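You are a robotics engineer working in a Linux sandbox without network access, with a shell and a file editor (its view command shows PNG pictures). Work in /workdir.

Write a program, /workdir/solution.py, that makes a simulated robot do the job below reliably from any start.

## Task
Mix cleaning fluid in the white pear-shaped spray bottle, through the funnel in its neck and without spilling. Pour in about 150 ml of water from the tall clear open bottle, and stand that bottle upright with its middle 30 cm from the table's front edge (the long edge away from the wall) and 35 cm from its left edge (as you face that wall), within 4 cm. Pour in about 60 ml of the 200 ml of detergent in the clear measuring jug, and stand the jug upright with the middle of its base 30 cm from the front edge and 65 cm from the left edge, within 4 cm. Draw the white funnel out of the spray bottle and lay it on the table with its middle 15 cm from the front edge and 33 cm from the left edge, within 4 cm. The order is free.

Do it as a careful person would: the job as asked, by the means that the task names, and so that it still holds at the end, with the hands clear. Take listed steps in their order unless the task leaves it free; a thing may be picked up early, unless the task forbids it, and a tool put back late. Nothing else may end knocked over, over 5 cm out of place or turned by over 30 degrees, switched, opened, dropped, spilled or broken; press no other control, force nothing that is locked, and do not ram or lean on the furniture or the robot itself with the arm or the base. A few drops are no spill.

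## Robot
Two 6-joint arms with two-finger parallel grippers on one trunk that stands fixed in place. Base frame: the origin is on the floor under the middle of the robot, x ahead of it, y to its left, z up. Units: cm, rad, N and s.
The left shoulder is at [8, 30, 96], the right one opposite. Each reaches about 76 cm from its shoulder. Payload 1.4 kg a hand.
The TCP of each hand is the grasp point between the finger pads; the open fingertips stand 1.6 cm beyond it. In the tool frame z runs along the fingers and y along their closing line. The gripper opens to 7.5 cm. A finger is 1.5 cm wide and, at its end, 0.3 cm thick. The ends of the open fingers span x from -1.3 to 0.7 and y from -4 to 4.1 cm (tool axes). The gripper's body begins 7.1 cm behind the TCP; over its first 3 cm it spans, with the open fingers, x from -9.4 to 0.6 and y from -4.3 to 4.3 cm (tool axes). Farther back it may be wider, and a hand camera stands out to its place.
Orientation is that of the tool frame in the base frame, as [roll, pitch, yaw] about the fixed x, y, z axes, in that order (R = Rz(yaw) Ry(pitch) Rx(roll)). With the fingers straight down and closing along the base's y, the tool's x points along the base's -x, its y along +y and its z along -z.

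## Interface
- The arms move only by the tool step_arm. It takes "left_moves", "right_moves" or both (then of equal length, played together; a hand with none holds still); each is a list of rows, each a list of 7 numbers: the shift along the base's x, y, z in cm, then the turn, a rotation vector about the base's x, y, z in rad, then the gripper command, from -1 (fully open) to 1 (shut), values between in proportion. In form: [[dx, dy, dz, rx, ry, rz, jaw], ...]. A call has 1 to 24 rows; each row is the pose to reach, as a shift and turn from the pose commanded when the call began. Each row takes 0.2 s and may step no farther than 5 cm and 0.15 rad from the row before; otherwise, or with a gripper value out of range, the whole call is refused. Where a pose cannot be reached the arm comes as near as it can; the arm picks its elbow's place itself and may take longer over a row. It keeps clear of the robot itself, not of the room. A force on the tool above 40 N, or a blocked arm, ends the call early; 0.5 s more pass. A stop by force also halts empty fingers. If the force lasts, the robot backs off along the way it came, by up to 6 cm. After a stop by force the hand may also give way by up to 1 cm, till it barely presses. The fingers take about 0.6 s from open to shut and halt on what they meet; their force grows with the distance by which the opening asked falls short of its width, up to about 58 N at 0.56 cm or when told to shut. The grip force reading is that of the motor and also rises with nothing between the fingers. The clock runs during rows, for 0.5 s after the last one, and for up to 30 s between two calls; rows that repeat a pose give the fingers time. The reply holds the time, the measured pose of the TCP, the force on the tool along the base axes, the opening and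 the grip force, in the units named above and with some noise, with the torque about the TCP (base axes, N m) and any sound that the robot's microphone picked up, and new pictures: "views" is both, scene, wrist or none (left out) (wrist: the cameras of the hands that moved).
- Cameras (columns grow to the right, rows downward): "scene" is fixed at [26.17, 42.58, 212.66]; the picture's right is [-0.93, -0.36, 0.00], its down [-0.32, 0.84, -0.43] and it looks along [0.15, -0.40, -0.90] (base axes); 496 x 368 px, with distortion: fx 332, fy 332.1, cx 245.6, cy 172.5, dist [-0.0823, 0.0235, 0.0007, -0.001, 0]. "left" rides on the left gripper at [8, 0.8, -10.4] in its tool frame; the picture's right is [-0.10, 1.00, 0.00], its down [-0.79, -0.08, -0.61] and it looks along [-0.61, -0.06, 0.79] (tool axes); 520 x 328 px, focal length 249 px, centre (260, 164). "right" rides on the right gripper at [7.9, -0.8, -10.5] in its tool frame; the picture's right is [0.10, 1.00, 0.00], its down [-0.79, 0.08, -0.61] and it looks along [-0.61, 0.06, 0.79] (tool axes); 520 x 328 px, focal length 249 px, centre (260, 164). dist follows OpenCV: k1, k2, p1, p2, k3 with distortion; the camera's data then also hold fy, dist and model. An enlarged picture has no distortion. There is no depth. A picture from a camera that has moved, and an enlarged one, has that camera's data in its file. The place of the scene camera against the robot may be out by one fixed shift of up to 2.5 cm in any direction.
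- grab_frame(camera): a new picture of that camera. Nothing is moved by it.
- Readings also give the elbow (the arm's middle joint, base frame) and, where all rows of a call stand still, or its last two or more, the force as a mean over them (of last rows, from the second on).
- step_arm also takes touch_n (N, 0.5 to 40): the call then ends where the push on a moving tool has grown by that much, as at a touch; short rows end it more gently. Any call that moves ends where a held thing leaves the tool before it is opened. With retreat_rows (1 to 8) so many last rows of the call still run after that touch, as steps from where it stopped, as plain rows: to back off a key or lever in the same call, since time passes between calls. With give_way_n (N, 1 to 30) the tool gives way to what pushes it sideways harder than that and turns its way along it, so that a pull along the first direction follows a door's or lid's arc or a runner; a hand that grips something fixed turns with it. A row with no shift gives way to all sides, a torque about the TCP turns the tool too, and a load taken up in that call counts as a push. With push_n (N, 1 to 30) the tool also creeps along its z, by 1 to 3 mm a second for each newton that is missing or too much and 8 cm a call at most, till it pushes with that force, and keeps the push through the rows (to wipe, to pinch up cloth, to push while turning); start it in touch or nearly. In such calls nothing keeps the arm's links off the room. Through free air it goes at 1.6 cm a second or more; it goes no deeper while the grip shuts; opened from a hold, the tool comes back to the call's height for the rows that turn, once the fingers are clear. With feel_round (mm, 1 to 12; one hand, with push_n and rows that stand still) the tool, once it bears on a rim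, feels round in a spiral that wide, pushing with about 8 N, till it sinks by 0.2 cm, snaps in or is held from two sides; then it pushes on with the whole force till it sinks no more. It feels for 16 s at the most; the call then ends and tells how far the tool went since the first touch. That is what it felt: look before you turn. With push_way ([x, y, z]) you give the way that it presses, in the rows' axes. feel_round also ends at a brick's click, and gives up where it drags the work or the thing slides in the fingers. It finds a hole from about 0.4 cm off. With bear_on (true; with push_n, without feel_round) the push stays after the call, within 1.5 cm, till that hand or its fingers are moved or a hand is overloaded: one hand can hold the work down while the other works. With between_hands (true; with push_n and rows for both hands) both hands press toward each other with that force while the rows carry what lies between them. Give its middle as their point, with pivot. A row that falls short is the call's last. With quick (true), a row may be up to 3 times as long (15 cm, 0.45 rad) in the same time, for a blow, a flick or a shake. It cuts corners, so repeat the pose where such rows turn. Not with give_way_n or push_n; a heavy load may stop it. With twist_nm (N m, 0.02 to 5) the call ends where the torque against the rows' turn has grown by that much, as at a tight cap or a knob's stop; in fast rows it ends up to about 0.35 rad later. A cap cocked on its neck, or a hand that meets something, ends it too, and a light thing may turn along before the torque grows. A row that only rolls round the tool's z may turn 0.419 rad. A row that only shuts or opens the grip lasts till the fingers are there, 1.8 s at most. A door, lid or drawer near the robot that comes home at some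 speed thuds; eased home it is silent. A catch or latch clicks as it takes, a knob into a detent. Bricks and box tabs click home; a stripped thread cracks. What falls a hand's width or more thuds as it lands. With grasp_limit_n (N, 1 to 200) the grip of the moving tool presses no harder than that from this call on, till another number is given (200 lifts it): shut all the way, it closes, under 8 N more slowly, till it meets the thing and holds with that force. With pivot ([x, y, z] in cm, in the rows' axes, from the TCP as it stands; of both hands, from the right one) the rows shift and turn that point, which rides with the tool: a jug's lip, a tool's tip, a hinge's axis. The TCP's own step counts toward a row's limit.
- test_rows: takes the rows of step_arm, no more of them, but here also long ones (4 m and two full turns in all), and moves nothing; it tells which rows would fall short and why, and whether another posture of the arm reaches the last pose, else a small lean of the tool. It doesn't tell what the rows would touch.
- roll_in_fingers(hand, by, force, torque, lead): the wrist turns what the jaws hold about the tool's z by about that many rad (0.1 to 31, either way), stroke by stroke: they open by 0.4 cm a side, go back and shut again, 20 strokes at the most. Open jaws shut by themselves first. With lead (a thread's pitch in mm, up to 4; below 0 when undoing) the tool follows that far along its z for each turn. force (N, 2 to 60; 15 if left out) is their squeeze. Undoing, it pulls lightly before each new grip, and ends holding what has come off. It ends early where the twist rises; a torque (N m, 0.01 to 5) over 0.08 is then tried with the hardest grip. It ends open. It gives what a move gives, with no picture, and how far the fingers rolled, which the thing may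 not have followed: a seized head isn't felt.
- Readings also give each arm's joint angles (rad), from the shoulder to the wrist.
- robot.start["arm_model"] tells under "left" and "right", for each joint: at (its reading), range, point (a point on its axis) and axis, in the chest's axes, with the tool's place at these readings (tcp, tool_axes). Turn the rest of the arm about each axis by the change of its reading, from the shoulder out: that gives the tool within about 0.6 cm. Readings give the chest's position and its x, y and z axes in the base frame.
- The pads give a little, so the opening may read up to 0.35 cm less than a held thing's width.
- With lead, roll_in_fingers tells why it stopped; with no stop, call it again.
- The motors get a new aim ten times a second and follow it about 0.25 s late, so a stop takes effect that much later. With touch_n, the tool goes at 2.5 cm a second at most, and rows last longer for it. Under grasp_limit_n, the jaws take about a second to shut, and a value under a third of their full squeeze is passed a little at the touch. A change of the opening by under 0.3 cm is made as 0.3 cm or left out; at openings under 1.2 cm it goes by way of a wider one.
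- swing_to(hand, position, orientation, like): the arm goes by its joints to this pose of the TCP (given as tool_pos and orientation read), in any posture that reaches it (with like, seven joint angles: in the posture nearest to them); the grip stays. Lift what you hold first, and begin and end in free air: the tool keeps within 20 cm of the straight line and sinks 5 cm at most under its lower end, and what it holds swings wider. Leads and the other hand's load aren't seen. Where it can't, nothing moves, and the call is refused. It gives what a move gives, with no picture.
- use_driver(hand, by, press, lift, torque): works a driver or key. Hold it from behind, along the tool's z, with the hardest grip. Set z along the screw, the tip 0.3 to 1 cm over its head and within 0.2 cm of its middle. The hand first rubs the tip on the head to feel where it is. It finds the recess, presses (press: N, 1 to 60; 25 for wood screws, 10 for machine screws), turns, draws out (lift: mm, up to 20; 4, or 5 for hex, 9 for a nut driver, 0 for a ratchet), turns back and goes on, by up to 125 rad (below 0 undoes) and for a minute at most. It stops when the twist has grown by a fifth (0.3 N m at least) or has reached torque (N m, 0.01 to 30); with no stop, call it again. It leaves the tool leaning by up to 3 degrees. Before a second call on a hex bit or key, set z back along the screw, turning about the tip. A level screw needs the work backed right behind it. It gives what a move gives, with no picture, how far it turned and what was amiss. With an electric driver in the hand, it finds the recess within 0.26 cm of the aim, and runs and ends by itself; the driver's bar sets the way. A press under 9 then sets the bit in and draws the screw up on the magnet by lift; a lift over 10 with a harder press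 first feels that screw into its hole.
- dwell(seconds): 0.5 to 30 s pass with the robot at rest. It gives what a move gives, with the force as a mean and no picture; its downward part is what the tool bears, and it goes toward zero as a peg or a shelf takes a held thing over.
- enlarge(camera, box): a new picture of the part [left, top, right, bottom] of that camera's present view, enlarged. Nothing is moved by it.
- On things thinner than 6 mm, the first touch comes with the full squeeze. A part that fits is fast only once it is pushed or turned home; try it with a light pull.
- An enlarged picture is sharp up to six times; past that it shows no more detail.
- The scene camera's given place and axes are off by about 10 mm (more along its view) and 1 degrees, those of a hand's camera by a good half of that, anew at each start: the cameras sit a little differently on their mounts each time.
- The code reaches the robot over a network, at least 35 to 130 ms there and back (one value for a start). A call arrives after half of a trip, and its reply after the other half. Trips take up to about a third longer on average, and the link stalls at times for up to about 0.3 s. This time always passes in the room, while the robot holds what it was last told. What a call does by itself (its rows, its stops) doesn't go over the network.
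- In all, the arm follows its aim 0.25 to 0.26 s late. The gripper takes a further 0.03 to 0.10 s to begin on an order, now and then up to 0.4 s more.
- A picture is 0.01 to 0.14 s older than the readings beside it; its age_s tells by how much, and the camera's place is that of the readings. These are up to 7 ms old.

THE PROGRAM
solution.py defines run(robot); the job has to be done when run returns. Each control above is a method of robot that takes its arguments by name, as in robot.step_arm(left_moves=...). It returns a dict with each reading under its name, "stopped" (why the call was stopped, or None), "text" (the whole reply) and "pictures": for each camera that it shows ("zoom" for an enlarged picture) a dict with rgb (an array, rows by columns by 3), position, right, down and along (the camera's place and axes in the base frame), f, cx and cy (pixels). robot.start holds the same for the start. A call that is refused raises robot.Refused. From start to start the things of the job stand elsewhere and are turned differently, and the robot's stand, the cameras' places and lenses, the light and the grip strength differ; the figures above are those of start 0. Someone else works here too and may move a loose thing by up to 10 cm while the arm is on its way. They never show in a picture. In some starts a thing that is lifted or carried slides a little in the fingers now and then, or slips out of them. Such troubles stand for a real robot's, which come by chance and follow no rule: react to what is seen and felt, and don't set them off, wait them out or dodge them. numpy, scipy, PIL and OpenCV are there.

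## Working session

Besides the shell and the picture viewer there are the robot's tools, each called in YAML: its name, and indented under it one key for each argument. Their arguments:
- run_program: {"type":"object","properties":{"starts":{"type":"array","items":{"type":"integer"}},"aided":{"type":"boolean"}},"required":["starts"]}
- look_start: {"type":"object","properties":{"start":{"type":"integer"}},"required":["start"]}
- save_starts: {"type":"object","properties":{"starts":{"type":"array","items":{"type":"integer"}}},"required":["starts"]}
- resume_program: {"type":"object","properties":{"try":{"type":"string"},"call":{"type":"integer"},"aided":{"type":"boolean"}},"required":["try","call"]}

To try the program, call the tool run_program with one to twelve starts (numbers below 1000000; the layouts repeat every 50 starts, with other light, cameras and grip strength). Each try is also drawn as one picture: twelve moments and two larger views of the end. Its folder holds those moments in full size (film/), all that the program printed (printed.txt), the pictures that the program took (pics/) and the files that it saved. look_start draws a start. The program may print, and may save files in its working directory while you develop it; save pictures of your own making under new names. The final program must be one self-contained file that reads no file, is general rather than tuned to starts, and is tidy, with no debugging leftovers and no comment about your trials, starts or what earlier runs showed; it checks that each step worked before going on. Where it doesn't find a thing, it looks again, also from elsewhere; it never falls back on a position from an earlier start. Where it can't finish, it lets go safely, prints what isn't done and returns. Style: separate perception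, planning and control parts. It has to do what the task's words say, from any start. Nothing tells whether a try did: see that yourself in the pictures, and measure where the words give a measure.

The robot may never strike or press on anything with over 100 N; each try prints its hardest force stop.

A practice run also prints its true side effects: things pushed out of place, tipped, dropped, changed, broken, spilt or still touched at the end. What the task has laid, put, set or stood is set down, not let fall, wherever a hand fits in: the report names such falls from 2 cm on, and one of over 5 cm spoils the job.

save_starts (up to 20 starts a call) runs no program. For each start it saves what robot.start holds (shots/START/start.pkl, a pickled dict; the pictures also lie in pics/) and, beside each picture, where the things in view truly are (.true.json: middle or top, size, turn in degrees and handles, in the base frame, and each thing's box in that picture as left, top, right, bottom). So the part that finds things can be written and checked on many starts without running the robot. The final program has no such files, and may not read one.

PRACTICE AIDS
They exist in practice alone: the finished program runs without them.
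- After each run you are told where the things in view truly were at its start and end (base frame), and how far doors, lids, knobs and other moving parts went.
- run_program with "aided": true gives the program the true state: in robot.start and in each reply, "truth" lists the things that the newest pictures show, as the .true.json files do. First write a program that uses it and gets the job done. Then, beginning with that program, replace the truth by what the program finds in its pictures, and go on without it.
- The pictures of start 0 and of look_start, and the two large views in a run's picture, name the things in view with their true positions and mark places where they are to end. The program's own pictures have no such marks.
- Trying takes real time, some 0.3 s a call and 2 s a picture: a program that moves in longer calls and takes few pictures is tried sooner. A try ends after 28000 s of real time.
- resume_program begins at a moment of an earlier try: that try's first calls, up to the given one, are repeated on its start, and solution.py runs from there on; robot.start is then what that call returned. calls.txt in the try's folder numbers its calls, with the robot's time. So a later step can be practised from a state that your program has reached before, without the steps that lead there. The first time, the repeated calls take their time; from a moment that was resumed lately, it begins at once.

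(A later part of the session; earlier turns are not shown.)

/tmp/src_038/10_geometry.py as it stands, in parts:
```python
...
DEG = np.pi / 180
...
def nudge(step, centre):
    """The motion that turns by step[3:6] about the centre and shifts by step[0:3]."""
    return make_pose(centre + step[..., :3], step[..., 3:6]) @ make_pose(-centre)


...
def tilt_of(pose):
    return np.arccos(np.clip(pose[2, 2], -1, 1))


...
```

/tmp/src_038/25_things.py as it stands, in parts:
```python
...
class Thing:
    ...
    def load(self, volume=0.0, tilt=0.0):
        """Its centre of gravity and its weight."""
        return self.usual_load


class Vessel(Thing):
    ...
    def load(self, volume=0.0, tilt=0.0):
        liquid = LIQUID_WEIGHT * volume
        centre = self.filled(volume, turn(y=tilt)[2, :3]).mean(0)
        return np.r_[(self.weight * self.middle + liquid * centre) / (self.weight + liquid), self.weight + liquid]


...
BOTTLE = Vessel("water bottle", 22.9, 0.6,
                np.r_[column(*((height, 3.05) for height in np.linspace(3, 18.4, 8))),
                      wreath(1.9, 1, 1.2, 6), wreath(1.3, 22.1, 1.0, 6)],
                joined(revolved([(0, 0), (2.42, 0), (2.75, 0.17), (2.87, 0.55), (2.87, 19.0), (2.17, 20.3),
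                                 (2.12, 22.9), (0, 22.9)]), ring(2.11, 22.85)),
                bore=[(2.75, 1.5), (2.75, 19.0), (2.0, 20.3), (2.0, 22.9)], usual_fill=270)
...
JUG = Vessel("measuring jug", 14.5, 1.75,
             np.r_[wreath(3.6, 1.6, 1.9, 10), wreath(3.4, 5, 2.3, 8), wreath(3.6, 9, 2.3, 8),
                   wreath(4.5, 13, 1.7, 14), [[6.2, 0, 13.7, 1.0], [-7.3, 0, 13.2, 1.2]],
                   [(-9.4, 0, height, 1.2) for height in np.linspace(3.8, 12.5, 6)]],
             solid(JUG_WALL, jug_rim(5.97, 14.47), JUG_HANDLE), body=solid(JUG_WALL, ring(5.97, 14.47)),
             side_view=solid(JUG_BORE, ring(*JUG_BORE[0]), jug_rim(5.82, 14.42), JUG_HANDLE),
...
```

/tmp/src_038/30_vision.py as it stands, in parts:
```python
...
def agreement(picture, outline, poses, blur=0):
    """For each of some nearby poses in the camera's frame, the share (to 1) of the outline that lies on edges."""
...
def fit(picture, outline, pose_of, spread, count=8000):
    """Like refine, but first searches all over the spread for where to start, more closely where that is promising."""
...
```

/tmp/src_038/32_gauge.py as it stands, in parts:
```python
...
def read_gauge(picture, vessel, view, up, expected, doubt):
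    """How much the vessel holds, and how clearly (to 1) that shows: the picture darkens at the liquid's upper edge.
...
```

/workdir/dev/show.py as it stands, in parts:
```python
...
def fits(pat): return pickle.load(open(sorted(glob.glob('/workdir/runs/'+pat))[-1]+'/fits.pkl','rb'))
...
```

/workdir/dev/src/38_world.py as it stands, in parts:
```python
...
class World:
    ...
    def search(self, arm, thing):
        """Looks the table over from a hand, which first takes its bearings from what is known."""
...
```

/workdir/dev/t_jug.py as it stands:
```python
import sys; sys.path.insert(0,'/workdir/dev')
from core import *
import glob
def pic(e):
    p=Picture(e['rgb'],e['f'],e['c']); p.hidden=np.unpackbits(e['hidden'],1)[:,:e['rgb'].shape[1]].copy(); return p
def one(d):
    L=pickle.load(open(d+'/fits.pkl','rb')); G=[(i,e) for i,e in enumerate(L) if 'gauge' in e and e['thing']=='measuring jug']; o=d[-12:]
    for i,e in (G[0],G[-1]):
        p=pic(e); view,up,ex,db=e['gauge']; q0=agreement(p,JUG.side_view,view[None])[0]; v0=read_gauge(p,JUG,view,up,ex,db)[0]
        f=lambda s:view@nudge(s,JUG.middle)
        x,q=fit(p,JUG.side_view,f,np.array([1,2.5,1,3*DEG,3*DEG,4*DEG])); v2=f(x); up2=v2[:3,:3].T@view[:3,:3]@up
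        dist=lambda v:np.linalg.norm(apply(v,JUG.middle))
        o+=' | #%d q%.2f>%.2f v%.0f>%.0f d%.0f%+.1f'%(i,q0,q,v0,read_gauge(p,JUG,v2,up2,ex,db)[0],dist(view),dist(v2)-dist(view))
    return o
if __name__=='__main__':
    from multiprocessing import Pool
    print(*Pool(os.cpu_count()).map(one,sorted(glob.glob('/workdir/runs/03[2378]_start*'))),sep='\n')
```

run_program:
  starts: [0,3,9,20]
  aided: true

```text
start 0: the program ran to its end; ended at 178 s after 156 calls; force stops 0; side effects: none; picture: runs/039_start0/film.png
truly, at the start (base frame, cm): water bottle middle [56.7, 21.1, 103.4], turned -176.0 degrees; spray bottle middle [56.2, -2.4, 100.2], turned 94.0 degrees; brown table top [74.5, -15.0, 92.0], turned -90.0 degrees; measuring jug middle [51.1, -31.1, 99.2], turned -97.0 degrees; funnel middle [56.3, -3.3, 109.4], turned 94.0 degrees; spray head middle [65.3, -42.0, 93.5], turned to -0.0 degrees (shut 0.0, open 360.0)
truly, at the end (base frame, cm): water bottle middle [56.7, 21.1, 103.4], turned -176.0 degrees; spray bottle middle [56.2, -2.4, 100.2], turned 94.0 degrees; brown table top [74.5, -15.0, 92.0], turned -90.0 degrees; measuring jug middle [65.1, -21.6, 99.2], turned -67.0 degrees; funnel middle [56.3, -3.3, 109.4], turned 94.0 degrees; spray head middle [65.3, -42.0, 93.5], turned to -0.0 degrees (shut 0.0, open 360.0); spray head collar middle [68.1, -39.6, 93.8], turned 130.0 degrees; spray nozzle middle [67.7, -46.2, 93.0], turned to 90.0 degrees (shut 0.0, open 180.0); spray head trigger middle [69.6, -43.3, 93.4], turned to -0.0 degrees (shut 0.0, open 20.0)
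truly, parts that move: spray head turns from 0 (shut) to 360 (open) degrees: -0 at the start, -0 to -0 on the way, -0 at the end; spray head trigger turns from 0 (shut) to 20 (open) degrees: -0 at the start, -0 to -0 on the way, -0 at the end; spray nozzle turns from 0 (shut) to 180 (open) degrees: 90 at the start, 90 to 90 on the way, 90 at the end
Trying again, as the measuring jug turned in the fingers.
Poured about 0 ml of water.
Poured about 63 ml of detergent.
Not done: pouring the water, putting the water bottle in its place, putting the funnel in its place.

start 3: the program ran to its end; ended at 74 s after 70 calls; force stops 0; side effects: jug is still touched; picture: runs/039_start3/film.png
truly, at the start (base frame, cm): water bottle middle [58.5, 21.9, 103.4], turned -98.0 degrees; spray bottle middle [55.9, -1.1, 100.2], turned -8.0 degrees; brown table top [74.5, -15.0, 92.0], turned -90.0 degrees; measuring jug middle [53.3, -24.6, 99.2], turned 68.0 degrees; funnel middle [55.0, -1.0, 109.4], turned -8.0 degrees; spray head middle [65.3, -42.0, 93.5], turned to -0.0 degrees (shut 0.0, open 360.0)
truly, at the end (base frame, cm): water bottle middle [58.5, 21.9, 103.4], turned -98.0 degrees; spray bottle middle [55.9, -1.1, 100.2], turned -8.0 degrees; brown table top [74.5, -15.0, 92.0], turned -90.0 degrees; measuring jug middle [25.9, -45.8, 111.0], turned 68.0 degrees; funnel middle [55.0, -1.0, 109.4], turned -8.0 degrees; spray head middle [65.3, -42.0, 93.5], turned to -0.0 degrees (shut 0.0, open 360.0); spray head collar middle [68.1, -39.6, 93.8], turned 130.0 degrees
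truly, parts that move: spray head turns from 0 (shut) to 360 (open) degrees: -0 at the start, -0 to -0 on the way, -0 at the end; dip tube turns from 0 (shut) to 60 (open) degrees: -0 at the start, -0 to -0 on the way, -0 at the end; spray head trigger turns from 0 (shut) to 20 (open) degrees: -0 at the start, -0 to -0 on the way, -0 at the end; spray nozzle turns from 0 (shut) to 180 (open) degrees: 90 at the start, 90 to 90 on the way, 90 at the end; dip tube turns from 0 (shut) to 60 (open) degrees: -0.4 at the start, -0.4 to -0.4 on the way, -0.4 at the end; dip tube turns from 0 (shut) to 60 (open) degrees: -0 at the start, -0 to -0 on the way, -0 at the end
Trying again, as the level in the measuring jug does not show.
Giving up, as the measuring jug could not be dealt with.
Poured about 0 ml of water.
Poured about 0 ml of detergent.
Not done: pouring the water, pouring the detergent, putting the water bottle in its place, putting the measuring jug in its place, putting the funnel in its place.

start 9: the program ran to its end; ended at 160 s after 131 calls; force stops 0; side effects: none; picture: runs/039_start9/film.png
truly, at the start (base frame, cm): water bottle middle [52.7, 25.0, 103.4], turned 50.0 degrees; spray bottle middle [50.0, 1.0, 100.2], turned -90.0 degrees; brown table top [69.5, -10.0, 92.0], turned -90.0 degrees; measuring jug middle [38.2, -22.1, 99.2], turned 83.0 degrees; funnel middle [50.0, 1.9, 109.4], turned -90.0 degrees; spray head middle [60.3, -37.0, 93.5], turned to -0.0 degrees (shut 0.0, open 360.0); spray nozzle middle [62.7, -41.2, 93.0], turned to 90.0 degrees (shut 0.0, open 180.0); spray head collar middle [63.1, -34.6, 93.8], turned 130.0 degrees; spray head trigger middle [64.6, -38.3, 93.4], turned to -0.0 degrees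 (shut 0.0, open 20.0)
truly, at the end (base frame, cm): water bottle middle [52.7, 25.0, 103.4], turned 50.0 degrees; spray bottle middle [50.0, 1.0, 100.2], turned -90.0 degrees; brown table top [69.5, -10.0, 92.0], turned -90.0 degrees; measuring jug middle [59.1, -14.3, 99.2], turned 102.0 degrees; funnel middle [50.0, 1.9, 109.4], turned -90.0 degrees; spray head middle [60.3, -37.0, 93.5], turned to -0.0 degrees (shut 0.0, open 360.0); spray head collar middle [63.1, -34.6, 93.8], turned 130.0 degrees; spray nozzle middle [62.7, -41.2, 93.0], turned to 90.0 degrees (shut 0.0, open 180.0); spray head trigger middle [64.6, -38.3, 93.4], turned to -0.0 degrees (shut 0.0, open 20.0); dip tube middle [67.4, -31.2, 94.1], turned to -0.4 degrees (shut 0.0, open 60.0)
truly, parts that move: spray head turns from 0 (shut) to 360 (open) degrees: -0 at the start, -0 to -0 on the way, -0 at the end; spray nozzle turns from 0 (shut) to 180 (open) degrees: 90 at the start, 90 to 90 on the way, 90 at the end; spray head trigger turns from 0 (shut) to 20 (open) degrees: -0 at the start, -0 to -0 on the way, -0 at the end; dip tube turns from 0 (shut) to 60 (open) degrees: -0.4 at the start, -0.4 to -0.4 on the way, -0.4 at the end
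Poured about 0 ml of water.
Poured about 61 ml of detergent.
Not done: pouring the water, putting the water bottle in its place, putting the funnel in its place.

start 20: the program ran to its end; ended at 223 s after 212 calls; force stops 0; side effects: none; picture: runs/039_start20/film.png
truly, at the start (base frame, cm): water bottle middle [46.1, 24.7, 103.4], turned -46.0 degrees; spray bottle middle [50.0, -2.5, 100.2], turned -180.0 degrees; brown table top [69.5, -15.0, 92.0], turned -90.0 degrees; measuring jug middle [57.0, -28.8, 99.2], turned 177.0 degrees; funnel middle [50.9, -2.5, 109.4], turned -179.0 degrees; spray head middle [60.3, -42.0, 93.5], turned to -0.0 degrees (shut 0.0, open 360.0); spray head collar middle [63.1, -39.6, 93.8], turned 130.0 degrees
truly, at the end (base frame, cm): water bottle middle [46.1, 24.7, 103.4], turned -46.0 degrees; spray bottle middle [50.0, -2.5, 100.2], turned -180.0 degrees; brown table top [69.5, -15.0, 92.0], turned -90.0 degrees; measuring jug middle [59.6, -21.8, 99.2], turned -71.0 degrees; funnel middle [50.9, -2.5, 109.4], turned -180.0 degrees; spray head middle [60.3, -42.0, 93.5], turned to -0.0 degrees (shut 0.0, open 360.0); spray head collar middle [63.1, -39.6, 93.8], turned 130.0 degrees; spray nozzle middle [62.6, -46.2, 93.0], turned to 90.0 degrees (shut 0.0, open 180.0); spray head trigger middle [64.6, -43.3, 93.4], turned to -0.0 degrees (shut 0.0, open 20.0); dip tube middle [67.4, -36.2, 94.1], turned to -0.3 degrees (shut 0.0, open 60.0)
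truly, parts that move: spray head turns from 0 (shut) to 360 (open) degrees: -0 at the start, -0 to -0 on the way, -0 at the end; spray nozzle turns from 0 (shut) to 180 (open) degrees: 90 at the start, 90 to 90 on the way, 90 at the end; spray head trigger turns from 0 (shut) to 20 (open) degrees: -0 at the start, -0 to -0 on the way, -0 at the end; dip tube turns from 0 (shut) to 60 (open) degrees: -0.4 at the start, -0.5 to -0 on the way, -0.3 at the end; dip tube turns from 0 (shut) to 60 (open) degrees: -0 at the start, -0 to -0 on the way, -0 at the end; dip tube turns from 0 (shut) to 60 (open) degrees: -0.2 at the start, -0.2 to -0.2 on the way, -0.2 at the end; dip tube turns from 0 (shut) to 60 (open) degrees: -0.3 at the start, -0.3 to -0.3 on the way, -0.3 at the end
Trying again, as the measuring jug turned in the fingers.
Poured about 0 ml of water.
Poured about 61 ml of detergent.
Not done: pouring the water, putting the water bottle in its place, putting the funnel in its place.
```

```bash
cd /workdir; sed -n '/INJECT/,$p' runs/039_start3/debug.txt | cut -c1-260; for s in 0 9 20; do echo == $s; sed -n '/INJECT/,$p' runs/039_start$s/debug.txt | head -12| cut -c1-200; done
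```

```text
 35.6 INJECT turn -1
 43.8   lead 4.0 [0.5 0.2 4. ] [ 5.1 -6.6  0. ] friction 1.0
 43.8 stance [-32.   6.] eye [ 44.  39. 114.]
 49.7 sight left S #5 q0.76/0.81/0.00 surprise 2.14 bias [-0.4  1.3 -0.9] [-0.9  5.1  2.3]
 49.7 watch J #6 q0.47/0.45/0.12 in tool [-0.2 -0.8 -0.2] [  1.6 -18.1   1.6] tilt 1.3/15 err [-0.5 -0.4  0.1]
 55.6 watch J #8 q0.61/0.63/0.40 in tool [-0.4 -0.5 -0.5] [ 0.  -4.6  0.2] tilt 44.8/49 err [-0.5 -0.7 -0.2]
 55.6 GAUGE J #8 203.7 c0.45 expected 200
 55.6 TROUBLE the level in the measuring jug does not show
 61.3   lead 4.3 [0.2 0.2 4.2] [ 5.1 -6.9 -0.2] friction 1.0
 66.5 TROUBLE there is no room to put the measuring jug down
 66.5 TROUBLE there is no room to put the measuring jug down
 66.5 TROUBLE there is no room to put the measuring jug down
 66.5 TROUBLE there is no room to put the measuring jug down
 66.5 TROUBLE there is no room to put the measuring jug down
 66.5 TROUBLE there is no room to put the measuring jug down
 66.5 TROUBLE there is no room to put the measuring jug down
 66.5 TROUBLE there is no room to put the measuring jug down
 66.5 TROUBLE there is no room to put the measuring jug down
 66.5 TROUBLE there is no room to put the measuring jug down
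 66.5 TROUBLE there is no room to put the measuring jug down
 66.5 TROUBLE there is no room to put the measuring jug down
 66.5 TROUBLE there is no room to put the measuring jug down
 66.5 TROUBLE there is no room to put the measuring jug down
 66.5 TROUBLE there is no room to put the measuring jug down
 66.5 TROUBLE there is no room to put the measuring jug down
 66.5 TROUBLE there is no room to put the measuring jug down
 66.5 TROUBLE there is no room to put the measuring jug down
 66.5 TROUBLE there is no room to put the measuring jug down
 66.5 TROUBLE there is no room to put the measuring jug down
 66.5 TROUBLE there is no room to put the measuring jug down
 66.5 TROUBLE there is no room to put the measuring jug down
 66.5 TROUBLE there is no room to put the measuring jug down
 66.5 TROUBLE there is no room to put the measuring jug down
 66.5 TROUBLE there is no room to put the measuring jug down
 74.4 TROUBLE the measuring jug could not be dealt with
 74.4 TROUBLE there is no room to put the measuring jug down
 74.4 TROUBLE there is no room to put the measuring jug down
 74.4 TROUBLE there is no room to put the measuring jug down
 74.4 TROUBLE there is no room to put the measuring jug down
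 74.4 TROUBLE there is no room to put the measuring jug down
 74.4 TROUBLE there is no room to put the measuring jug down
 74.4 TROUBLE there is no room to put the measuring jug down
 74.4 TROUBLE there is no room to put the measuring jug down
 74.4 TROUBLE there is no room to put the measuring jug down
 74.4 TROUBLE there is no room to put the measuring jug down
 74.4 TROUBLE there is no room to put the measuring jug down
 74.4 TROUBLE there is no room to put the measuring jug down
 74.4 TROUBLE there is no room to put the measuring jug down
 74.4 TROUBLE there is no room to put the measuring jug down
 74.4 TROUBLE there is no room to put the measuring jug down
 74.4 TROUBLE there is no room to put the measuring jug down
 74.4 TROUBLE there is no room to put the measuring jug down
 74.4 TROUBLE there is no room to put the measuring jug down
 74.4 TROUBLE there is no room to put the measuring jug down
 74.4 TROUBLE there is no room to put the measuring jug down
 74.4 TROUBLE there is no room to put the measuring jug down
 74.4 TROUBLE there is no room to put the measuring jug down
 74.4 TROUBLE there is no room to put the measuring jug down
 74.4 TROUBLE there is no room to put the measuring jug down
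 74.4 TROUBLE there is no room to put the measuring jug down
== 0
 30.1 INJECT turn 1
 33.8 stance [104. -24.] eye [ 14.   1. 114.]
 38.1 sight left S #4 q0.78/0.80/0.14 surprise 2.69 bias [-1.7 -0.1  1.1] [ 0.7 -2.8 -1.5]
 38.1 watch J #5 q0.39/0.36/0.06 in tool [ 0.1 -0.4 -0.5] [ 1.1 17.5 -3.3] tilt 0.7/16 err [0.8 0.5 0.1]
 43.8 watch J #7 q0.59/0.51/0.25 in tool [-0.1 -0.2  0.6] [-0.4 20.1 -4.7] tilt 43.9/44 err [0.5 0.6 0.1]
 43.8 HOLD [0.  0.6 0.1] [-20.1   0.1  -0.2] tilt 38.7/44 err [ 0.6  0.5 -0. ]
 43.8 TROUBLE the measuring jug turned in the fingers
 63.4 let go right [ 50.3 -39.  101.6] az0 pitch13 miss [0.2 0.1 1.1] [ 0.  -1.9 -0.1] trim [ 0. -0.  0.] [-0. -0.  0.] [91.8, 107.2]
 65.4    sprang [0.  0.  0.1] [ 0.1 -0.  -0. ]
 69.7 plan handle the measuring jug right cost 2.4 [ 51.3 -39.2 100.7] az2 pitch19
 72.4 sight right J #8 q0.66/0.66/0.54 surprise 0.51 bias [-0.1  0.4 -1.2] [-0.1  3.1  0.3]
 76.0 sight right J #9 q0.70/0.70/0.45 surprise 0.35 bias [ 0.   0.2 -1.3] [-0.1  3.3  0.1]
== 9
 34.3 INJECT turn 1
 42.0 stance [-40.  18.] eye [ 39.  39. 109.]
 47.1 sight left S #4 q0.78/0.82/0.32 surprise 0.99 bias [-0.4 -0.8 -0.3] [0.6 1.9 0.5]
 47.1 watch J #5 q0.54/0.56/0.20 in tool [-0.3 -0.1  0.4] [-2.2 14.7  0.9] tilt 0.6/13 err [ 0.1 -0.2  0.2]
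 53.0 watch J #7 q0.54/0.56/0.52 in tool [-0.1 -0.2  0. ] [-1.9  3.   0.2] tilt 44.4/42 err [ 0.  -0.3  0.1]
 53.0 GAUGE J #7 166.3 c0.81 expected 200
 53.0 DOSE fill 166.3 c0.81
 59.7   move right [ 39.9   5.7 131.2] az84 pitch-7 miss [-1.6  1.4 -1.5] [-7.  -7.1 -0.6] load [3.22]
 64.9 watch J #9 q0.59/0.60/0.59 in tool [-0.  -0.1  0. ] [-0.4  0.9 -0.2] tilt 45.1/42 err [ 0.   0.1 -0.1]
 64.9 GAUGE J #9 171.5 c0.87 expected 148
 64.9 DOSE aimed 73.0 72.98418934652294 left 171.5 c0.87 poured -5.2 lag 2.2
 71.3   move right [ 40.5   5.2 131.5] az84 pitch-8 miss [-1.6  1.4 -1.2] [-6.9 -7.2 -0.5] load [3.27]
== 20
 68.5 INJECT turn 1
 71.6 stance [104. -18.] eye [ 14.  -9. 109.]
 76.4 sight left S #8 q0.90/0.89/0.28 surprise 1.68 bias [ 0.5 -0.2 -0.6] [1.6 0.9 0.4]
 76.4 watch J #9 q0.52/0.52/0.28 in tool [-0.4  0.   0.1] [ 0.8 15.3 -2.4] tilt 0.6/16 err [-0.1  0.4 -0. ]
 81.9 watch J #11 q0.67/0.58/0.35 in tool [-0.8  0.4 -0.4] [-0.1  3.9 -4.4] tilt 44.5/43 err [0.4 0.1 0.1]
 81.9 GAUGE J #11 192.0 c0.93 expected 200
 81.9 DOSE fill 192.0 c0.93
 86.0   move right [ 50.8 -15.3 130.3] az-23 pitch-4 miss [ 0.6 -2.  -1.3] [9.9 2.4 0.8] load [3.47]
 91.0 watch J #13 q0.63/0.55/0.45 in tool [0.  0.1 1.2] [-6.  10.8 -1.8] tilt 45.4/41 err [-0.   0.3  0. ]
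 91.0 HOLD [-0.   1.1  0.5] [-10.8   0.   -0.2] tilt 43.1/41 err [ 0.7 -0.1 -0.3]
 91.0 TROUBLE the measuring jug turned in the fingers
109.9 let go right [ 54.2 -38.9 101.7] az0 pitch23 miss [ 0.3 -0.1  0.4] [-0.1 -1.1  0.2] trim [ 0.2 -0.  -0.5] [0.1 0.3 0.3] [91.7, 107.7]
```

```bash
cd /workdir/dev; sed -n 1,135p src/50_planning.py; grep -n "def plan_put" -A28 src/50_planning.py
```

```text
# ----------------------------------------------------------------------------------------------
# Planning: free space and routes
# ----------------------------------------------------------------------------------------------

TOO_RISKY = 20.0


def tool_pose(position, azimuth, pitch):
    """The tool pointing toward the azimuth and down by the pitch, with its camera under it."""
    return make_pose(position) @ turn(z=azimuth) @ turn(y=np.pi / 2 + pitch)


def rest_pose(side):
    return tool_pose((29, 38 * SIDES[side], 113), 17 * DEG * SIDES[side], 20 * DEG)


def lookout_pose(side, table):
    """A pose from which the hand's camera overlooks the table."""
    position = np.array([24, 28 * SIDES[side], 112.0])
    azimuth = bearing(apply(table, (25, -50, 0)) - position)
    return tool_pose(position + 6 * heading(azimuth), np.clip(azimuth, -40 * DEG, 40 * DEG), 55 * DEG)


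def clearance(balls, obstacles):
    """For each set of balls in a stack, the narrowest gap to the obstacles."""
    flat = balls.reshape(-1, 4)
    gaps = (cdist(flat[:, :3], obstacles[:, :3]) - obstacles[:, 3]).min(1, initial=99) - flat[:, 3]
    return gaps.reshape(balls.shape[:-1]).min(-1)


def shortfall(value, enough):
    return np.maximum(1 - value / enough, 0) ** 2


class Space:
    """The room that one arm has, with a given opening and maybe a thing in its fingers."""

    def __init__(self, world, arm, opening, thing=None, hold=None):
        self.arm = arm
        self.obstacles = world.balls(arm, thing)
        self.clutter, self.blind_spots = world.clutter, world.blind_spots
        self.hand = hand_balls(opening)
        self.cargo, self.load = np.zeros((0, 4)), np.zeros(4)
        if thing and hold is not None:
            self.cargo = place_balls(inverse(hold), thing.balls)
            self.load = place_balls(inverse(hold), thing.usual_load[None])[0]

    def risk(self, poses):
        """For each pose of the tool: 0 where all is wide, more near things and where the arm is strained."""
        flat = poses.reshape(-1, 4, 4)
        joints, room = joints_for(self.arm.side, self.arm.to_reading(flat))
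        risks = np.full(len(flat), np.inf)
        reachable = np.flatnonzero(room > 0.04)
        for first in range(0, len(reachable), 200):
            part = reachable[first:first + 200]
            links = arm_balls(self.arm.side, joints[part]) + np.r_[self.arm.bias[:2], 0, 0]
            own = np.concatenate([place_balls(flat[part], self.hand), links], 1)
            balls = np.concatenate([own, place_balls(flat[part], self.cargo)], 1)
            gap, height = clearance(balls, self.obstacles), (own[..., 2] - own[..., 3]).min(1) - TABLE_HEIGHT
            sinks = np.linalg.norm(droop(self.arm.side, joints[part], self.load), axis=1)
            risks[part] = (6 * shortfall(gap, 4) + 20 * shortfall(gap, 0.6) + 25 * shortfall(height, 2)
                           + 3 * shortfall(room[part], 0.3) + 3 * np.maximum(sinks - MOST_LEAD + 0.5, 0) ** 2
                           + 2 * np.minimum(shortfall(clearance(balls, self.clutter), 2), 3))
        return risks.reshape(poses.shape[:-2])

    def blindness(self, poses):
        """For each pose of the tool, a cost if the camera has failed to see from about there."""
        eyes = (poses @ self.arm.camera.mount)[..., None, :3, 3]
        return 6.0 * (np.linalg.norm(eyes - self.blind_spots, axis=-1) < 6).sum(-1)

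    def route(self, start, goal):
        """Poses by which straight moves lead from start to goal."""
        rng, count = np.random.default_rng(0), 250
        steps = np.clip(rng.uniform(-0.2, 1.2, (count, 1)), 0, 1) * difference(goal, start)
        vias = nudge(steps, start[:3, 3]) @ start
        scale = rng.uniform(0.2, 1, count)
        vias[:, :3, :3] = turn(z=rng.normal(0, 20 * DEG, count) * scale)[:, :3, :3] @ vias[:, :3, :3]
        vias[:, :3, 3] += rng.uniform((-24, -16, -3), (6, 16, 22), (count, 3)) * scale[:, None]
        if not len(self.cargo):
            ends = joints_for(self.arm.side, self.arm.to_reading(np.array([start, goal])))[0]
            joints = np.linspace(*ends, 20) + rng.normal(0, 0.12, (20, 6))
            vias[:20] = self.arm.to_place(skeleton(self.arm.side, joints)[2])
        cargo = place_balls(vias, self.cargo)
        aloft = (cargo[..., 2] - cargo[..., 3]).min(1, initial=999) > TABLE_HEIGHT + LIFT - 0.5
        nodes = np.concatenate([[start, goal], vias[aloft & (self.risk(vias) < 2)][:60]])
        limit = max(TOO_RISKY, np.nan_to_num(self.risk(nodes[:2]), posinf=0).max() + 1)
        costs = 6 + cdist(nodes[:, :3, 3], nodes[:, :3, 3]) + 10 * cdist(*[nodes[:, :3, :3].reshape(-1, 9)] * 2)
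        checked = set()
        while True:
            lengths, previous = dijkstra(costs, indices=0, return_predecessors=True)
            if not np.isfinite(lengths[1]):
                raise Trouble(f"there is no free way for the {self.arm.side} arm")
            path = [1]
            while path[0]:
                path.insert(0, previous[path[0]])
            legs = set(zip(path, path[1:])) - checked
            if not legs:
                return nodes[path[1:]]
            for a, b in legs:
                risks = self.risk(between(nodes[a], nodes[b]))
                costs[a, b] = costs[b, a] = costs[a, b] + 4 * risks.sum() if risks.max() < limit else np.inf
                checked |= {(a, b), (b, a)}


# ----------------------------------------------------------------------------------------------
# Planning: grips, places and pours
# ----------------------------------------------------------------------------------------------

# way: poses of the tool in the thing's frame; it looks from the first two and shuts at the last.
# widths: between which openings the fingers halt if they have the thing.
Grip = namedtuple("Grip", "way opening force widths")
Choice = namedtuple("Choice", "cost arm grip place target")

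# While a vessel tips, its lip stays this far short of the funnel's middle and this far over its rim.
POUR_WAYS = {
    BOTTLE: {"tilt": [0, 25, 45, 58, 72, 90], "short": [11, 6.5, 3, 1.5, 1, 1], "over": [6, 8, 9, 7, 4.5, 3.5]},
    JUG: {"tilt": [0, 25, 45, 60, 80], "short": [10.5, 6.5, 3.5, 1.6, 1.4], "over": [4, 5, 6.5, 5, 4]},
}
WATCH_TILT = 45 * DEG


def side_grips(vessel):
    """Grips from which a roll of the wrist tips the vessel, to the left or to the right."""
    for azimuth in (-np.pi / 2, np.pi / 2):
        if vessel is BOTTLE:
            way = [tool_pose(height * UP - back * heading(azimuth), azimuth, pitch * DEG)
                   for back, height, pitch in ((14.5, 13.5, 28), (6.5, 12.2, 11), (-0.6, 11.7, 11))]
            yield Grip(np.array(way), FULL_OPENING, 200, (5.0, 6.2))
        else:
            way = [tool_pose([-9.55, 0, height] - back * heading(azimuth), azimuth, pitch * DEG)
                   for back, height, pitch in ((10, 11, 28), (4.5, 8.7, 20), (0, 8.7, 20))]
            yield Grip(np.array(way), 3.2, 200, (0.6, 1.6))


def rim_grips(thing):
171:def plan_put(world, arm, thing, grip, goal):
172-    """The cheapest pose in which to leave the thing at the goal, and its cost."""
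173-    offsets = np.r_[[[0, 0, 0]], 1.5 * heading(np.arange(0, 360, 60) * DEG)]
174-    resting = np.eye(4)[None]
175-    if thing is FUNNEL:     # on its side, with the tab where it keeps the funnel from rolling, or on its mouth
176-        resting = np.r_[FUNNEL_LYING @ turn(z=np.array([-46, 46]) * DEG), [FUNNEL_UPTURNED]]
177-        resting = make_pose(-apply(resting, FUNNEL_MIDDLE) * [1, 1, 0]) @ resting
178-    offset, yaw, rest = lattice(range(len(offsets)), range(0, 360, 10), range(len(resting))).T
179-    places = standing(np.c_[goal[:2] + offsets[offset, :2], yaw * DEG]) @ resting[rest]
180-    costs = handling_costs(world, arm, thing, grip, places, 2) + 1.0 * (offset > 0)
181-    return places[costs.argmin()], costs.min()
182-
183-
184-def pour_poses(sprayer, vessel, stance, tilts):
185-    """Poses of the vessel as it tips over the funnel.
186-
187-    The stance is the direction it tips to, and a bank about its own axis, which saves reach.
188-    """
189-    way, (direction, bank) = POUR_WAYS[vessel], stance
190-    short, over = (np.interp(np.divide(tilts, DEG), way["tilt"], way[key]) for key in ("short", "over"))
191-    lip = make_pose(sprayer[:3, 3] + SPRAYER_TOP * UP) @ turn(z=direction) @ shift(-short, 0, over)
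192-    return lip @ turn(y=tilts) @ make_pose(-vessel.lip) @ turn(z=bank)
193-
194-
195-def gauge_pose(upright, volume):
196-    """The hand leans the bottle till its camera, looking up at the water's surface, sees the table mirrored there."""
197-    return upright @ turn(y=-np.interp(volume, [120, 270], [15, 0]) * DEG)
198-
199-
```

View /workdir/runs/039_start3/film.png

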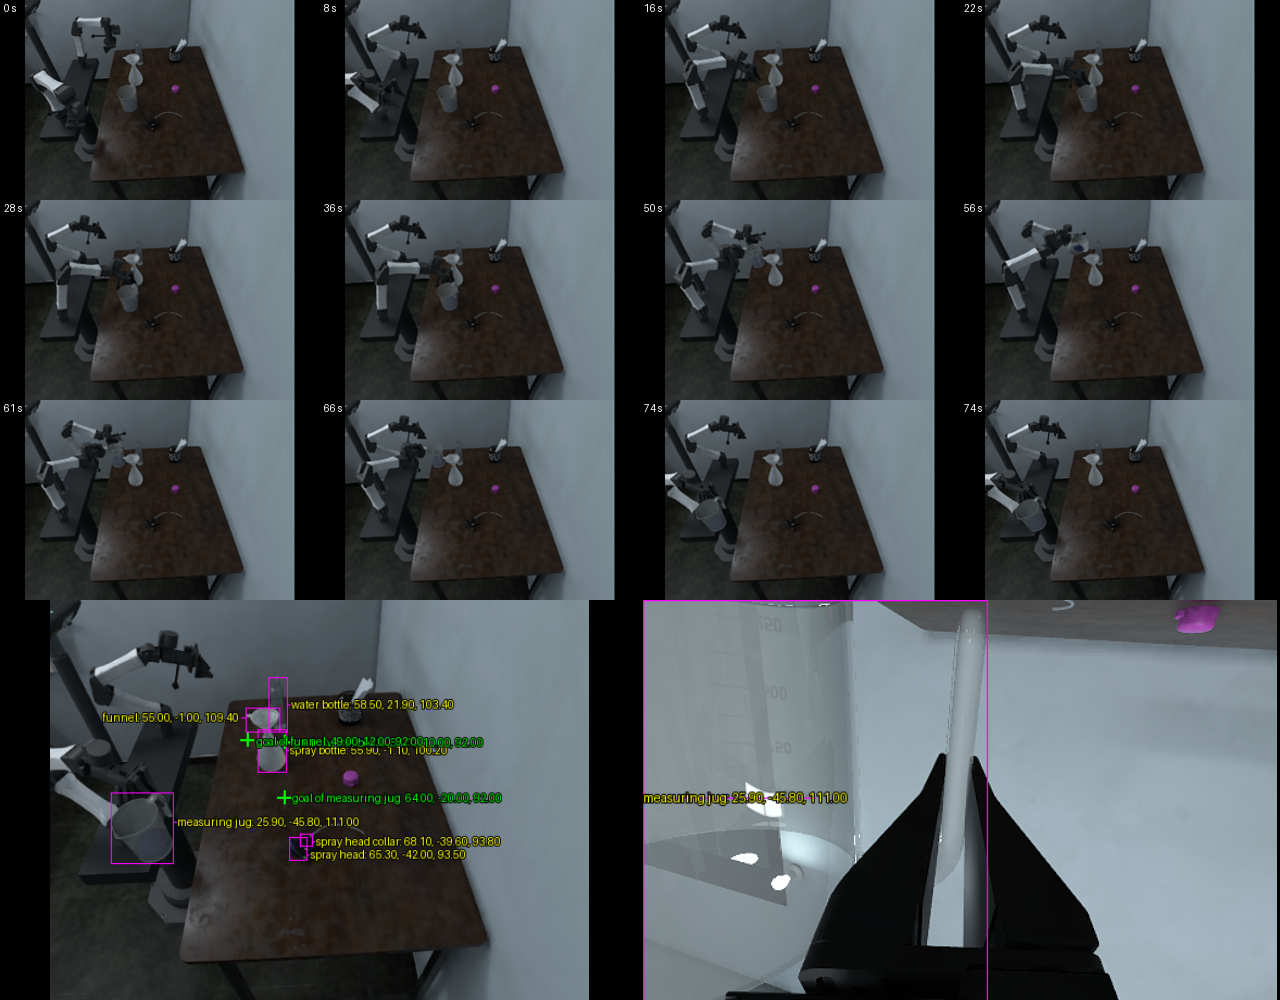

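```bash
cd /workdir/dev; sed -n 135,170p src/50_planning.py; grep -n "def hand_balls" -A14 src/27_robot.py; cat > t_jug4.py <<'E'
from t_jug import *
C=np.array([-9.5,0,8.7])
def three(a):
    d,i=a
    L=pickle.load(open(d+'/fits.pkl','rb')); e=L[i]
    p=pic(e); view,up,ex,db=e['gauge']; q0=agreement(p,JUG.side_view,view[None])[0]; v0=read_gauge(p,JUG,view,up,ex,db)
    f=lambda s:view@nudge(s,C); out=['q%.2f v%.0f c%.2f'%(q0,*v0)]
    def rep(x,q):
        v2=f(x); up2=v2[:3,:3].T@view[:3,:3]@up
        out.append('q%.2f %s v%.0f c%.2f'%(q,(x[3:]/DEG).round(0),*read_gauge(p,JUG,v2,up2,ex,db)))
    rep(*fit(p,JUG.side_view,f,np.array([.8,.8,1.6,12*DEG,3*DEG,3*DEG])))
    R=[]
    for a in (-16,16):
        o=np.r_[0,0,0,a*DEG,0,0]
        x,q=fit(p,JUG.side_view,lambda s:f(s+o),np.array([.8,.8,1.6,4*DEG,3*DEG,3*DEG])); R.append((x+o,q))
    rep(*max(R,key=lambda r:r[1]))
    return d[-12:],i,out
if __name__=='__main__':
    from multiprocessing import Pool
    jobs=[]
    for d in sorted(glob.glob('/workdir/runs/039_start*')):
        L=pickle.load(open(d+'/fits.pkl','rb')); jobs+=[(d,i) for i,e in enumerate(L) if 'gauge' in e and e['thing']=='measuring jug'][:3]
    for d,i,o in Pool(os.cpu_count()).map(three,jobs): print(d,i,*o,sep=' | ')
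E
time python t_jug4.py; cd ..; N=3 python dev/sh.py 039_start3:6,8 039_start9:5,7 039_start20:9,11
```

```text
def rim_grips(thing):
    """Grips that come down astride the rim, leaning as the wall flares, away from a spout, handle or tab."""
    if thing is JUG:
        angles, radius, force, widths = np.r_[45:150:10, -45:-150:-10], 5.85, 200, (0.15, 1.3)
        ways = [((9, 19.5, 33), (-0.3, 17.3, 33), (-0.3, 13.2, 35))]
    else:
        angles, radius, force, widths = np.r_[40:321:10], 4.65, 20, (0.08, 1.1)
        ways = [((8, 12.8, 24), (0.4, 12.2, 21), (0.4, 9.8, 27)), ((8, 12.4, 17), (0.4, 11.9, 14), (0.4, 9.6, 20))]
    for angle, quarter in lattice(angles, [-90, 90]) * DEG:
        for stops in ways:
            way = [turn(z=angle) @ shift(radius, -back * np.sign(quarter), height) @ turn(y=5 * DEG)
                   @ tool_pose((0, 0, 0), quarter, pitch * DEG) for back, height, pitch in stops]
            yield Grip(np.array(way), 3.0, force, widths)


def stem_grips():
    """Grips for a funnel that stands on its mouth."""
    for azimuth in np.arange(0, 360, 15) * DEG:
        way = [tool_pose(height * UP - back * heading(azimuth), azimuth, 35 * DEG)
               for back, height in ((10, 12), (4, 9), (0, 7.8))]
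        yield Grip(inverse(FUNNEL_UPTURNED) @ np.array(way), 4.0, 20, (0.5, 1.8))


def handling_costs(world, arm, thing, grip, places, stops=3):
    """The risk of taking the thing from each of these places, or (by two stops of the way) of leaving it there."""
    hold = grip.way[-1]
    space, ways = Space(world, arm, grip.opening, thing), places[:, None] @ grip.way[-stops:]
    empty = space.risk(ways).max(1) + space.blindness(ways[:, :2]).max(1) * (stops > 2)
    laden = np.full(len(places), np.inf)
    open_to = empty < TOO_RISKY
    lifted = shift(z=np.array([0, LIFT])) @ places[open_to, None] @ hold
    laden[open_to] = Space(world, arm, np.mean(grip.widths), thing, hold).risk(lifted).max(1)
    slant = wrap(bearing((places @ hold)[:, :3, 2]) - bearing(places[:, :3, 3] - shoulder_of(arm.side)))
    return np.maximum(empty, laden) + 0.5 * slant ** 2


86:def hand_balls(opening):
87-    finger = np.array([(-0.3, 0, 0.4, 1.2), (-1.2, 0, -2, 1.8), (-1, 0.4, -5, 2.0), (-4.3, 0.4, -5.5, 2.0),
88-                       (-7.6, 0.2, -7.3, 2.0)]) + [0, opening / 2, 0, 0]
89-    half = np.r_[finger, [(-1.2, 2.6, -8.3, 2.3), (-4.4, 2.6, -8.3, 2.3), (-7.4, 2.6, -8.3, 2.2)]]
90-    motor = [(-4.4, 0, -11.5, 3.4), (-4.4, 0, -16, 4.2), (-8.5, 0, -16.6, 3.5)]
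91-    camera = [(1.5, 0, -12.2, 2.0), (5.3, 0, -12.2, 1.8), (9.1, 0, -11.7, 1.8)]
92-    return np.r_[half, half * [1, -1, 1, 1], motor, camera]
93-
94-
95-def arm_balls(side, joints):
96-    """Balls that fill the links of an arm, without its hand."""
97-    points = skeleton(side, joints)[0]
98-    shares = np.linspace(0.2, 1, 5)[:, None]
99-    centres = np.concatenate([points[..., k, None, :] * (1 - shares) + points[..., k + 1, None, :] * shares
100-                              for k in (1, 2)], -2)
s/039_start0 | 14 | q0.86 v201 c0.98 | q0.86 [0. 0. 0.] v201 c0.98 | q0.86 [-0.  0.  0.] v201 c0.98
s/039_start0 | 16 | q0.86 v184 c0.96 | q0.86 [0. 0. 0.] v184 c0.96 | q0.86 [-0.  0.  0.] v184 c0.96
s/039_start0 | 18 | q0.85 v168 c0.97 | q0.85 [0. 0. 0.] v168 c0.97 | q0.85 [-0.  0.  0.] v168 c0.97
/039_start20 | 11 | q0.58 v192 c0.93 | q0.77 [12. -2.  4.] v196 c0.94 | q0.76 [12. -2.  4.] v196 c0.94
/039_start20 | 22 | q0.82 v203 c0.98 | q0.82 [-0.  0.  0.] v203 c0.98 | q0.82 [-0.  0.  0.] v203 c0.98
/039_start20 | 24 | q0.76 v189 c0.97 | q0.78 [-1.  0. -0.] v187 c0.98 | q0.76 [-3.  2.  0.] v179 c0.98
s/039_start3 | 8 | q0.63 v204 c0.45 | q0.81 [12.  2. -1.] v201 c0.56 | q0.81 [12.  2. -1.] v199 c0.56
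s/039_start9 | 7 | q0.56 v166 c0.81 | q0.65 [-12.  -1.   4.] v190 c0.90 | q0.67 [-12.  -0.   4.] v191 c0.90
s/039_start9 | 9 | q0.60 v172 c0.87 | q0.69 [-8. -0.  2.] v191 c0.93 | q0.69 [-8. -0.  2.] v191 c0.92
s/039_start9 | 11 | q0.58 v160 c0.88 | q0.68 [-8. -0.  2.] v176 c0.94 | q0.69 [-8. -0. -0.] v176 c0.94
real	0m14.379s
user	0m23.970s
sys	0m1.259s
```

View /workdir/dev/m.png

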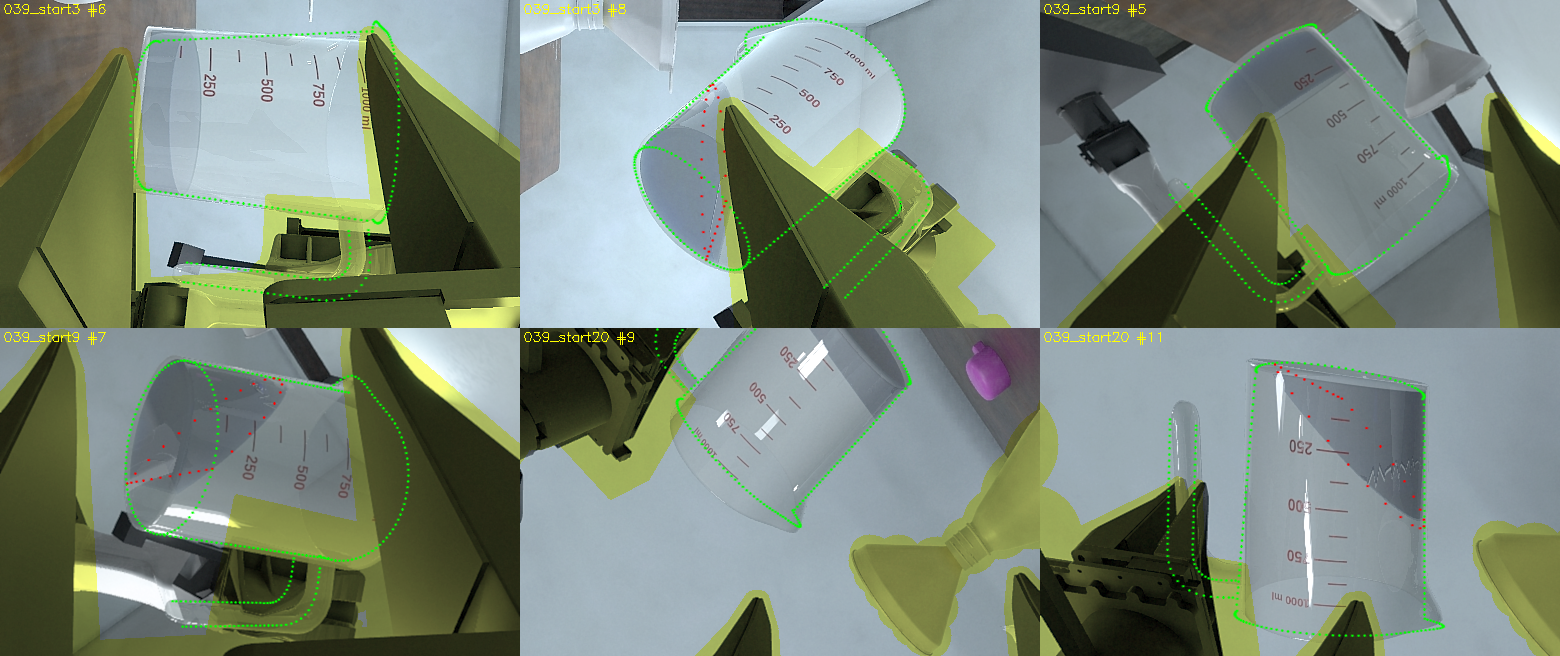

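```bash
cd /workdir/dev; cat > t_jug5.py <<'E'
from t_jug import *
import re
def three(d):
    L=pickle.load(open(d+'/fits.pkl','rb')); out=[]
    for line in open(d+'/debug.txt'):
        m=re.search(r'watch (\w) #(\d+) .*in tool \[(.*?)\] \[(.*?)\]',line)
        if not m: continue
        e=L[int(m[2])]; T=JUG if m[1]=='J' else BOTTLE; C=np.array([-9.5,0,8.7] if T is JUG else [0,0,11.7])
        p=pic(e); view=e['pose']; q0=agreement(p,T.side_view,view[None])[0]
        x,q=fit(p,T.side_view,lambda s:view@nudge(s,C),np.array([.8,.8,1.6,12*DEG,3*DEG,3*DEG]))
        out.append((d[-12:],m[1],int(m[2]),round(tilt_of(e['place'])/DEG),q0,q,x,float(m[4].split()[1])))
    return out
if __name__=='__main__':
    from multiprocessing import Pool
    R=sum(Pool(os.cpu_count()).map(three,sorted(glob.glob('/workdir/runs/03[78]_start1*'))+['/workdir/runs/038_start61']),[])
    pickle.dump(R,open('/tmp/jug5.pkl','wb')); print(len(R))
    for r in R:
        if r[5]>r[4]+0.05: print(*r[:4],'q%.2f>%.2f'%r[4:6],r[6][:3].round(1),(r[6][3:]/DEG).round(0),r[7])
E
time python t_jug5.py
```

```text
487
037_start102 J 45 45 q0.77>0.84 [ 0.1 -0.9 -0. ] [-0. -0.  6.] -0.6
037_start102 J 47 45 q0.78>0.83 [ 0.  -0.9 -0. ] [-0. -0.  5.] 0.1
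037_start106 W 17 45 q0.55>0.67 [-0.1 -0.1 -0.1] [ 1.  0. -0.] 0.6
037_start109 J 46 0 q0.62>0.68 [0.6 0.2 0.1] [ 1.  3. -1.] 0.1
037_start111 J 50 45 q0.73>0.80 [ 0.2 -0.2  0.5] [-2.  2.  4.] 1.4
037_start112 W 5 0 q0.43>0.50 [-0.2 -0.  -0.1] [ 1. -0.  0.] 1.3
037_start115 W 6 1 q0.54>0.68 [1.6 1.1 3.1] [-0.  2. -0.] -1.0
037_start115 W 10 0 q0.52>0.70 [1.6 1.1 3.1] [-0.  2. -0.] -0.2
037_start115 W 19 1 q0.52>0.69 [0.9 1.  3.2] [-0.  1. -0.] -0.5
037_start115 W 23 1 q0.52>0.68 [0.9 0.9 3.2] [ 0.  1. -0.] -0.8
037_start115 W 29 4 q0.50>0.67 [0.5 0.9 3.5] [0. 1. 0.] 4.1
037_start115 W 35 10 q0.35>0.72 [0.9 0.3 2.9] [8. 1. 0.] 2.7
037_start115 W 41 13 q0.31>0.71 [1.3 0.6 2.8] [10.  1.  0.] 3.0
037_start115 W 47 15 q0.26>0.68 [1.2 0.8 2.8] [12.  1.  0.] 2.3
038_start104 W 9 45 q0.71>0.79 [ 0.1 -0.1  0. ] [-0. -0. -0.] 2.1
038_start104 J 38 0 q0.68>0.77 [0.1 1.2 0. ] [ 0.  0. -7.] 0.3
038_start123 W 28 46 q0.46>0.60 [0.7 0.4 0. ] [-4.  6. -0.] -4.0
038_start123 J 64 46 q0.68>0.74 [ 0.  -0.9 -0.3] [ 4. -1.  4.] -1.4
038_start124 J 38 45 q0.71>0.78 [ 0.  -0.1 -0.1] [ 4. -1.  1.] -2.7
/038_start61 W 9 45 q0.53>0.66 [ 0.8 -0.1  1. ] [-0.  1.  0.] 0.5
/038_start61 W 13 45 q0.48>0.68 [0.5 0.3 0.3] [ 2. -1. -0.] 2.1
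/038_start61 W 25 0 q0.46>0.61 [-0.2 -0.5  3. ] [ 2.  0. -0.] 1.7
/038_start61 W 27 45 q0.59>0.72 [ 0.4 -0.   0.7] [0. 1. 0.] 0.8
real	1m51.476s
user	3m25.703s
sys	0m10.371s
```

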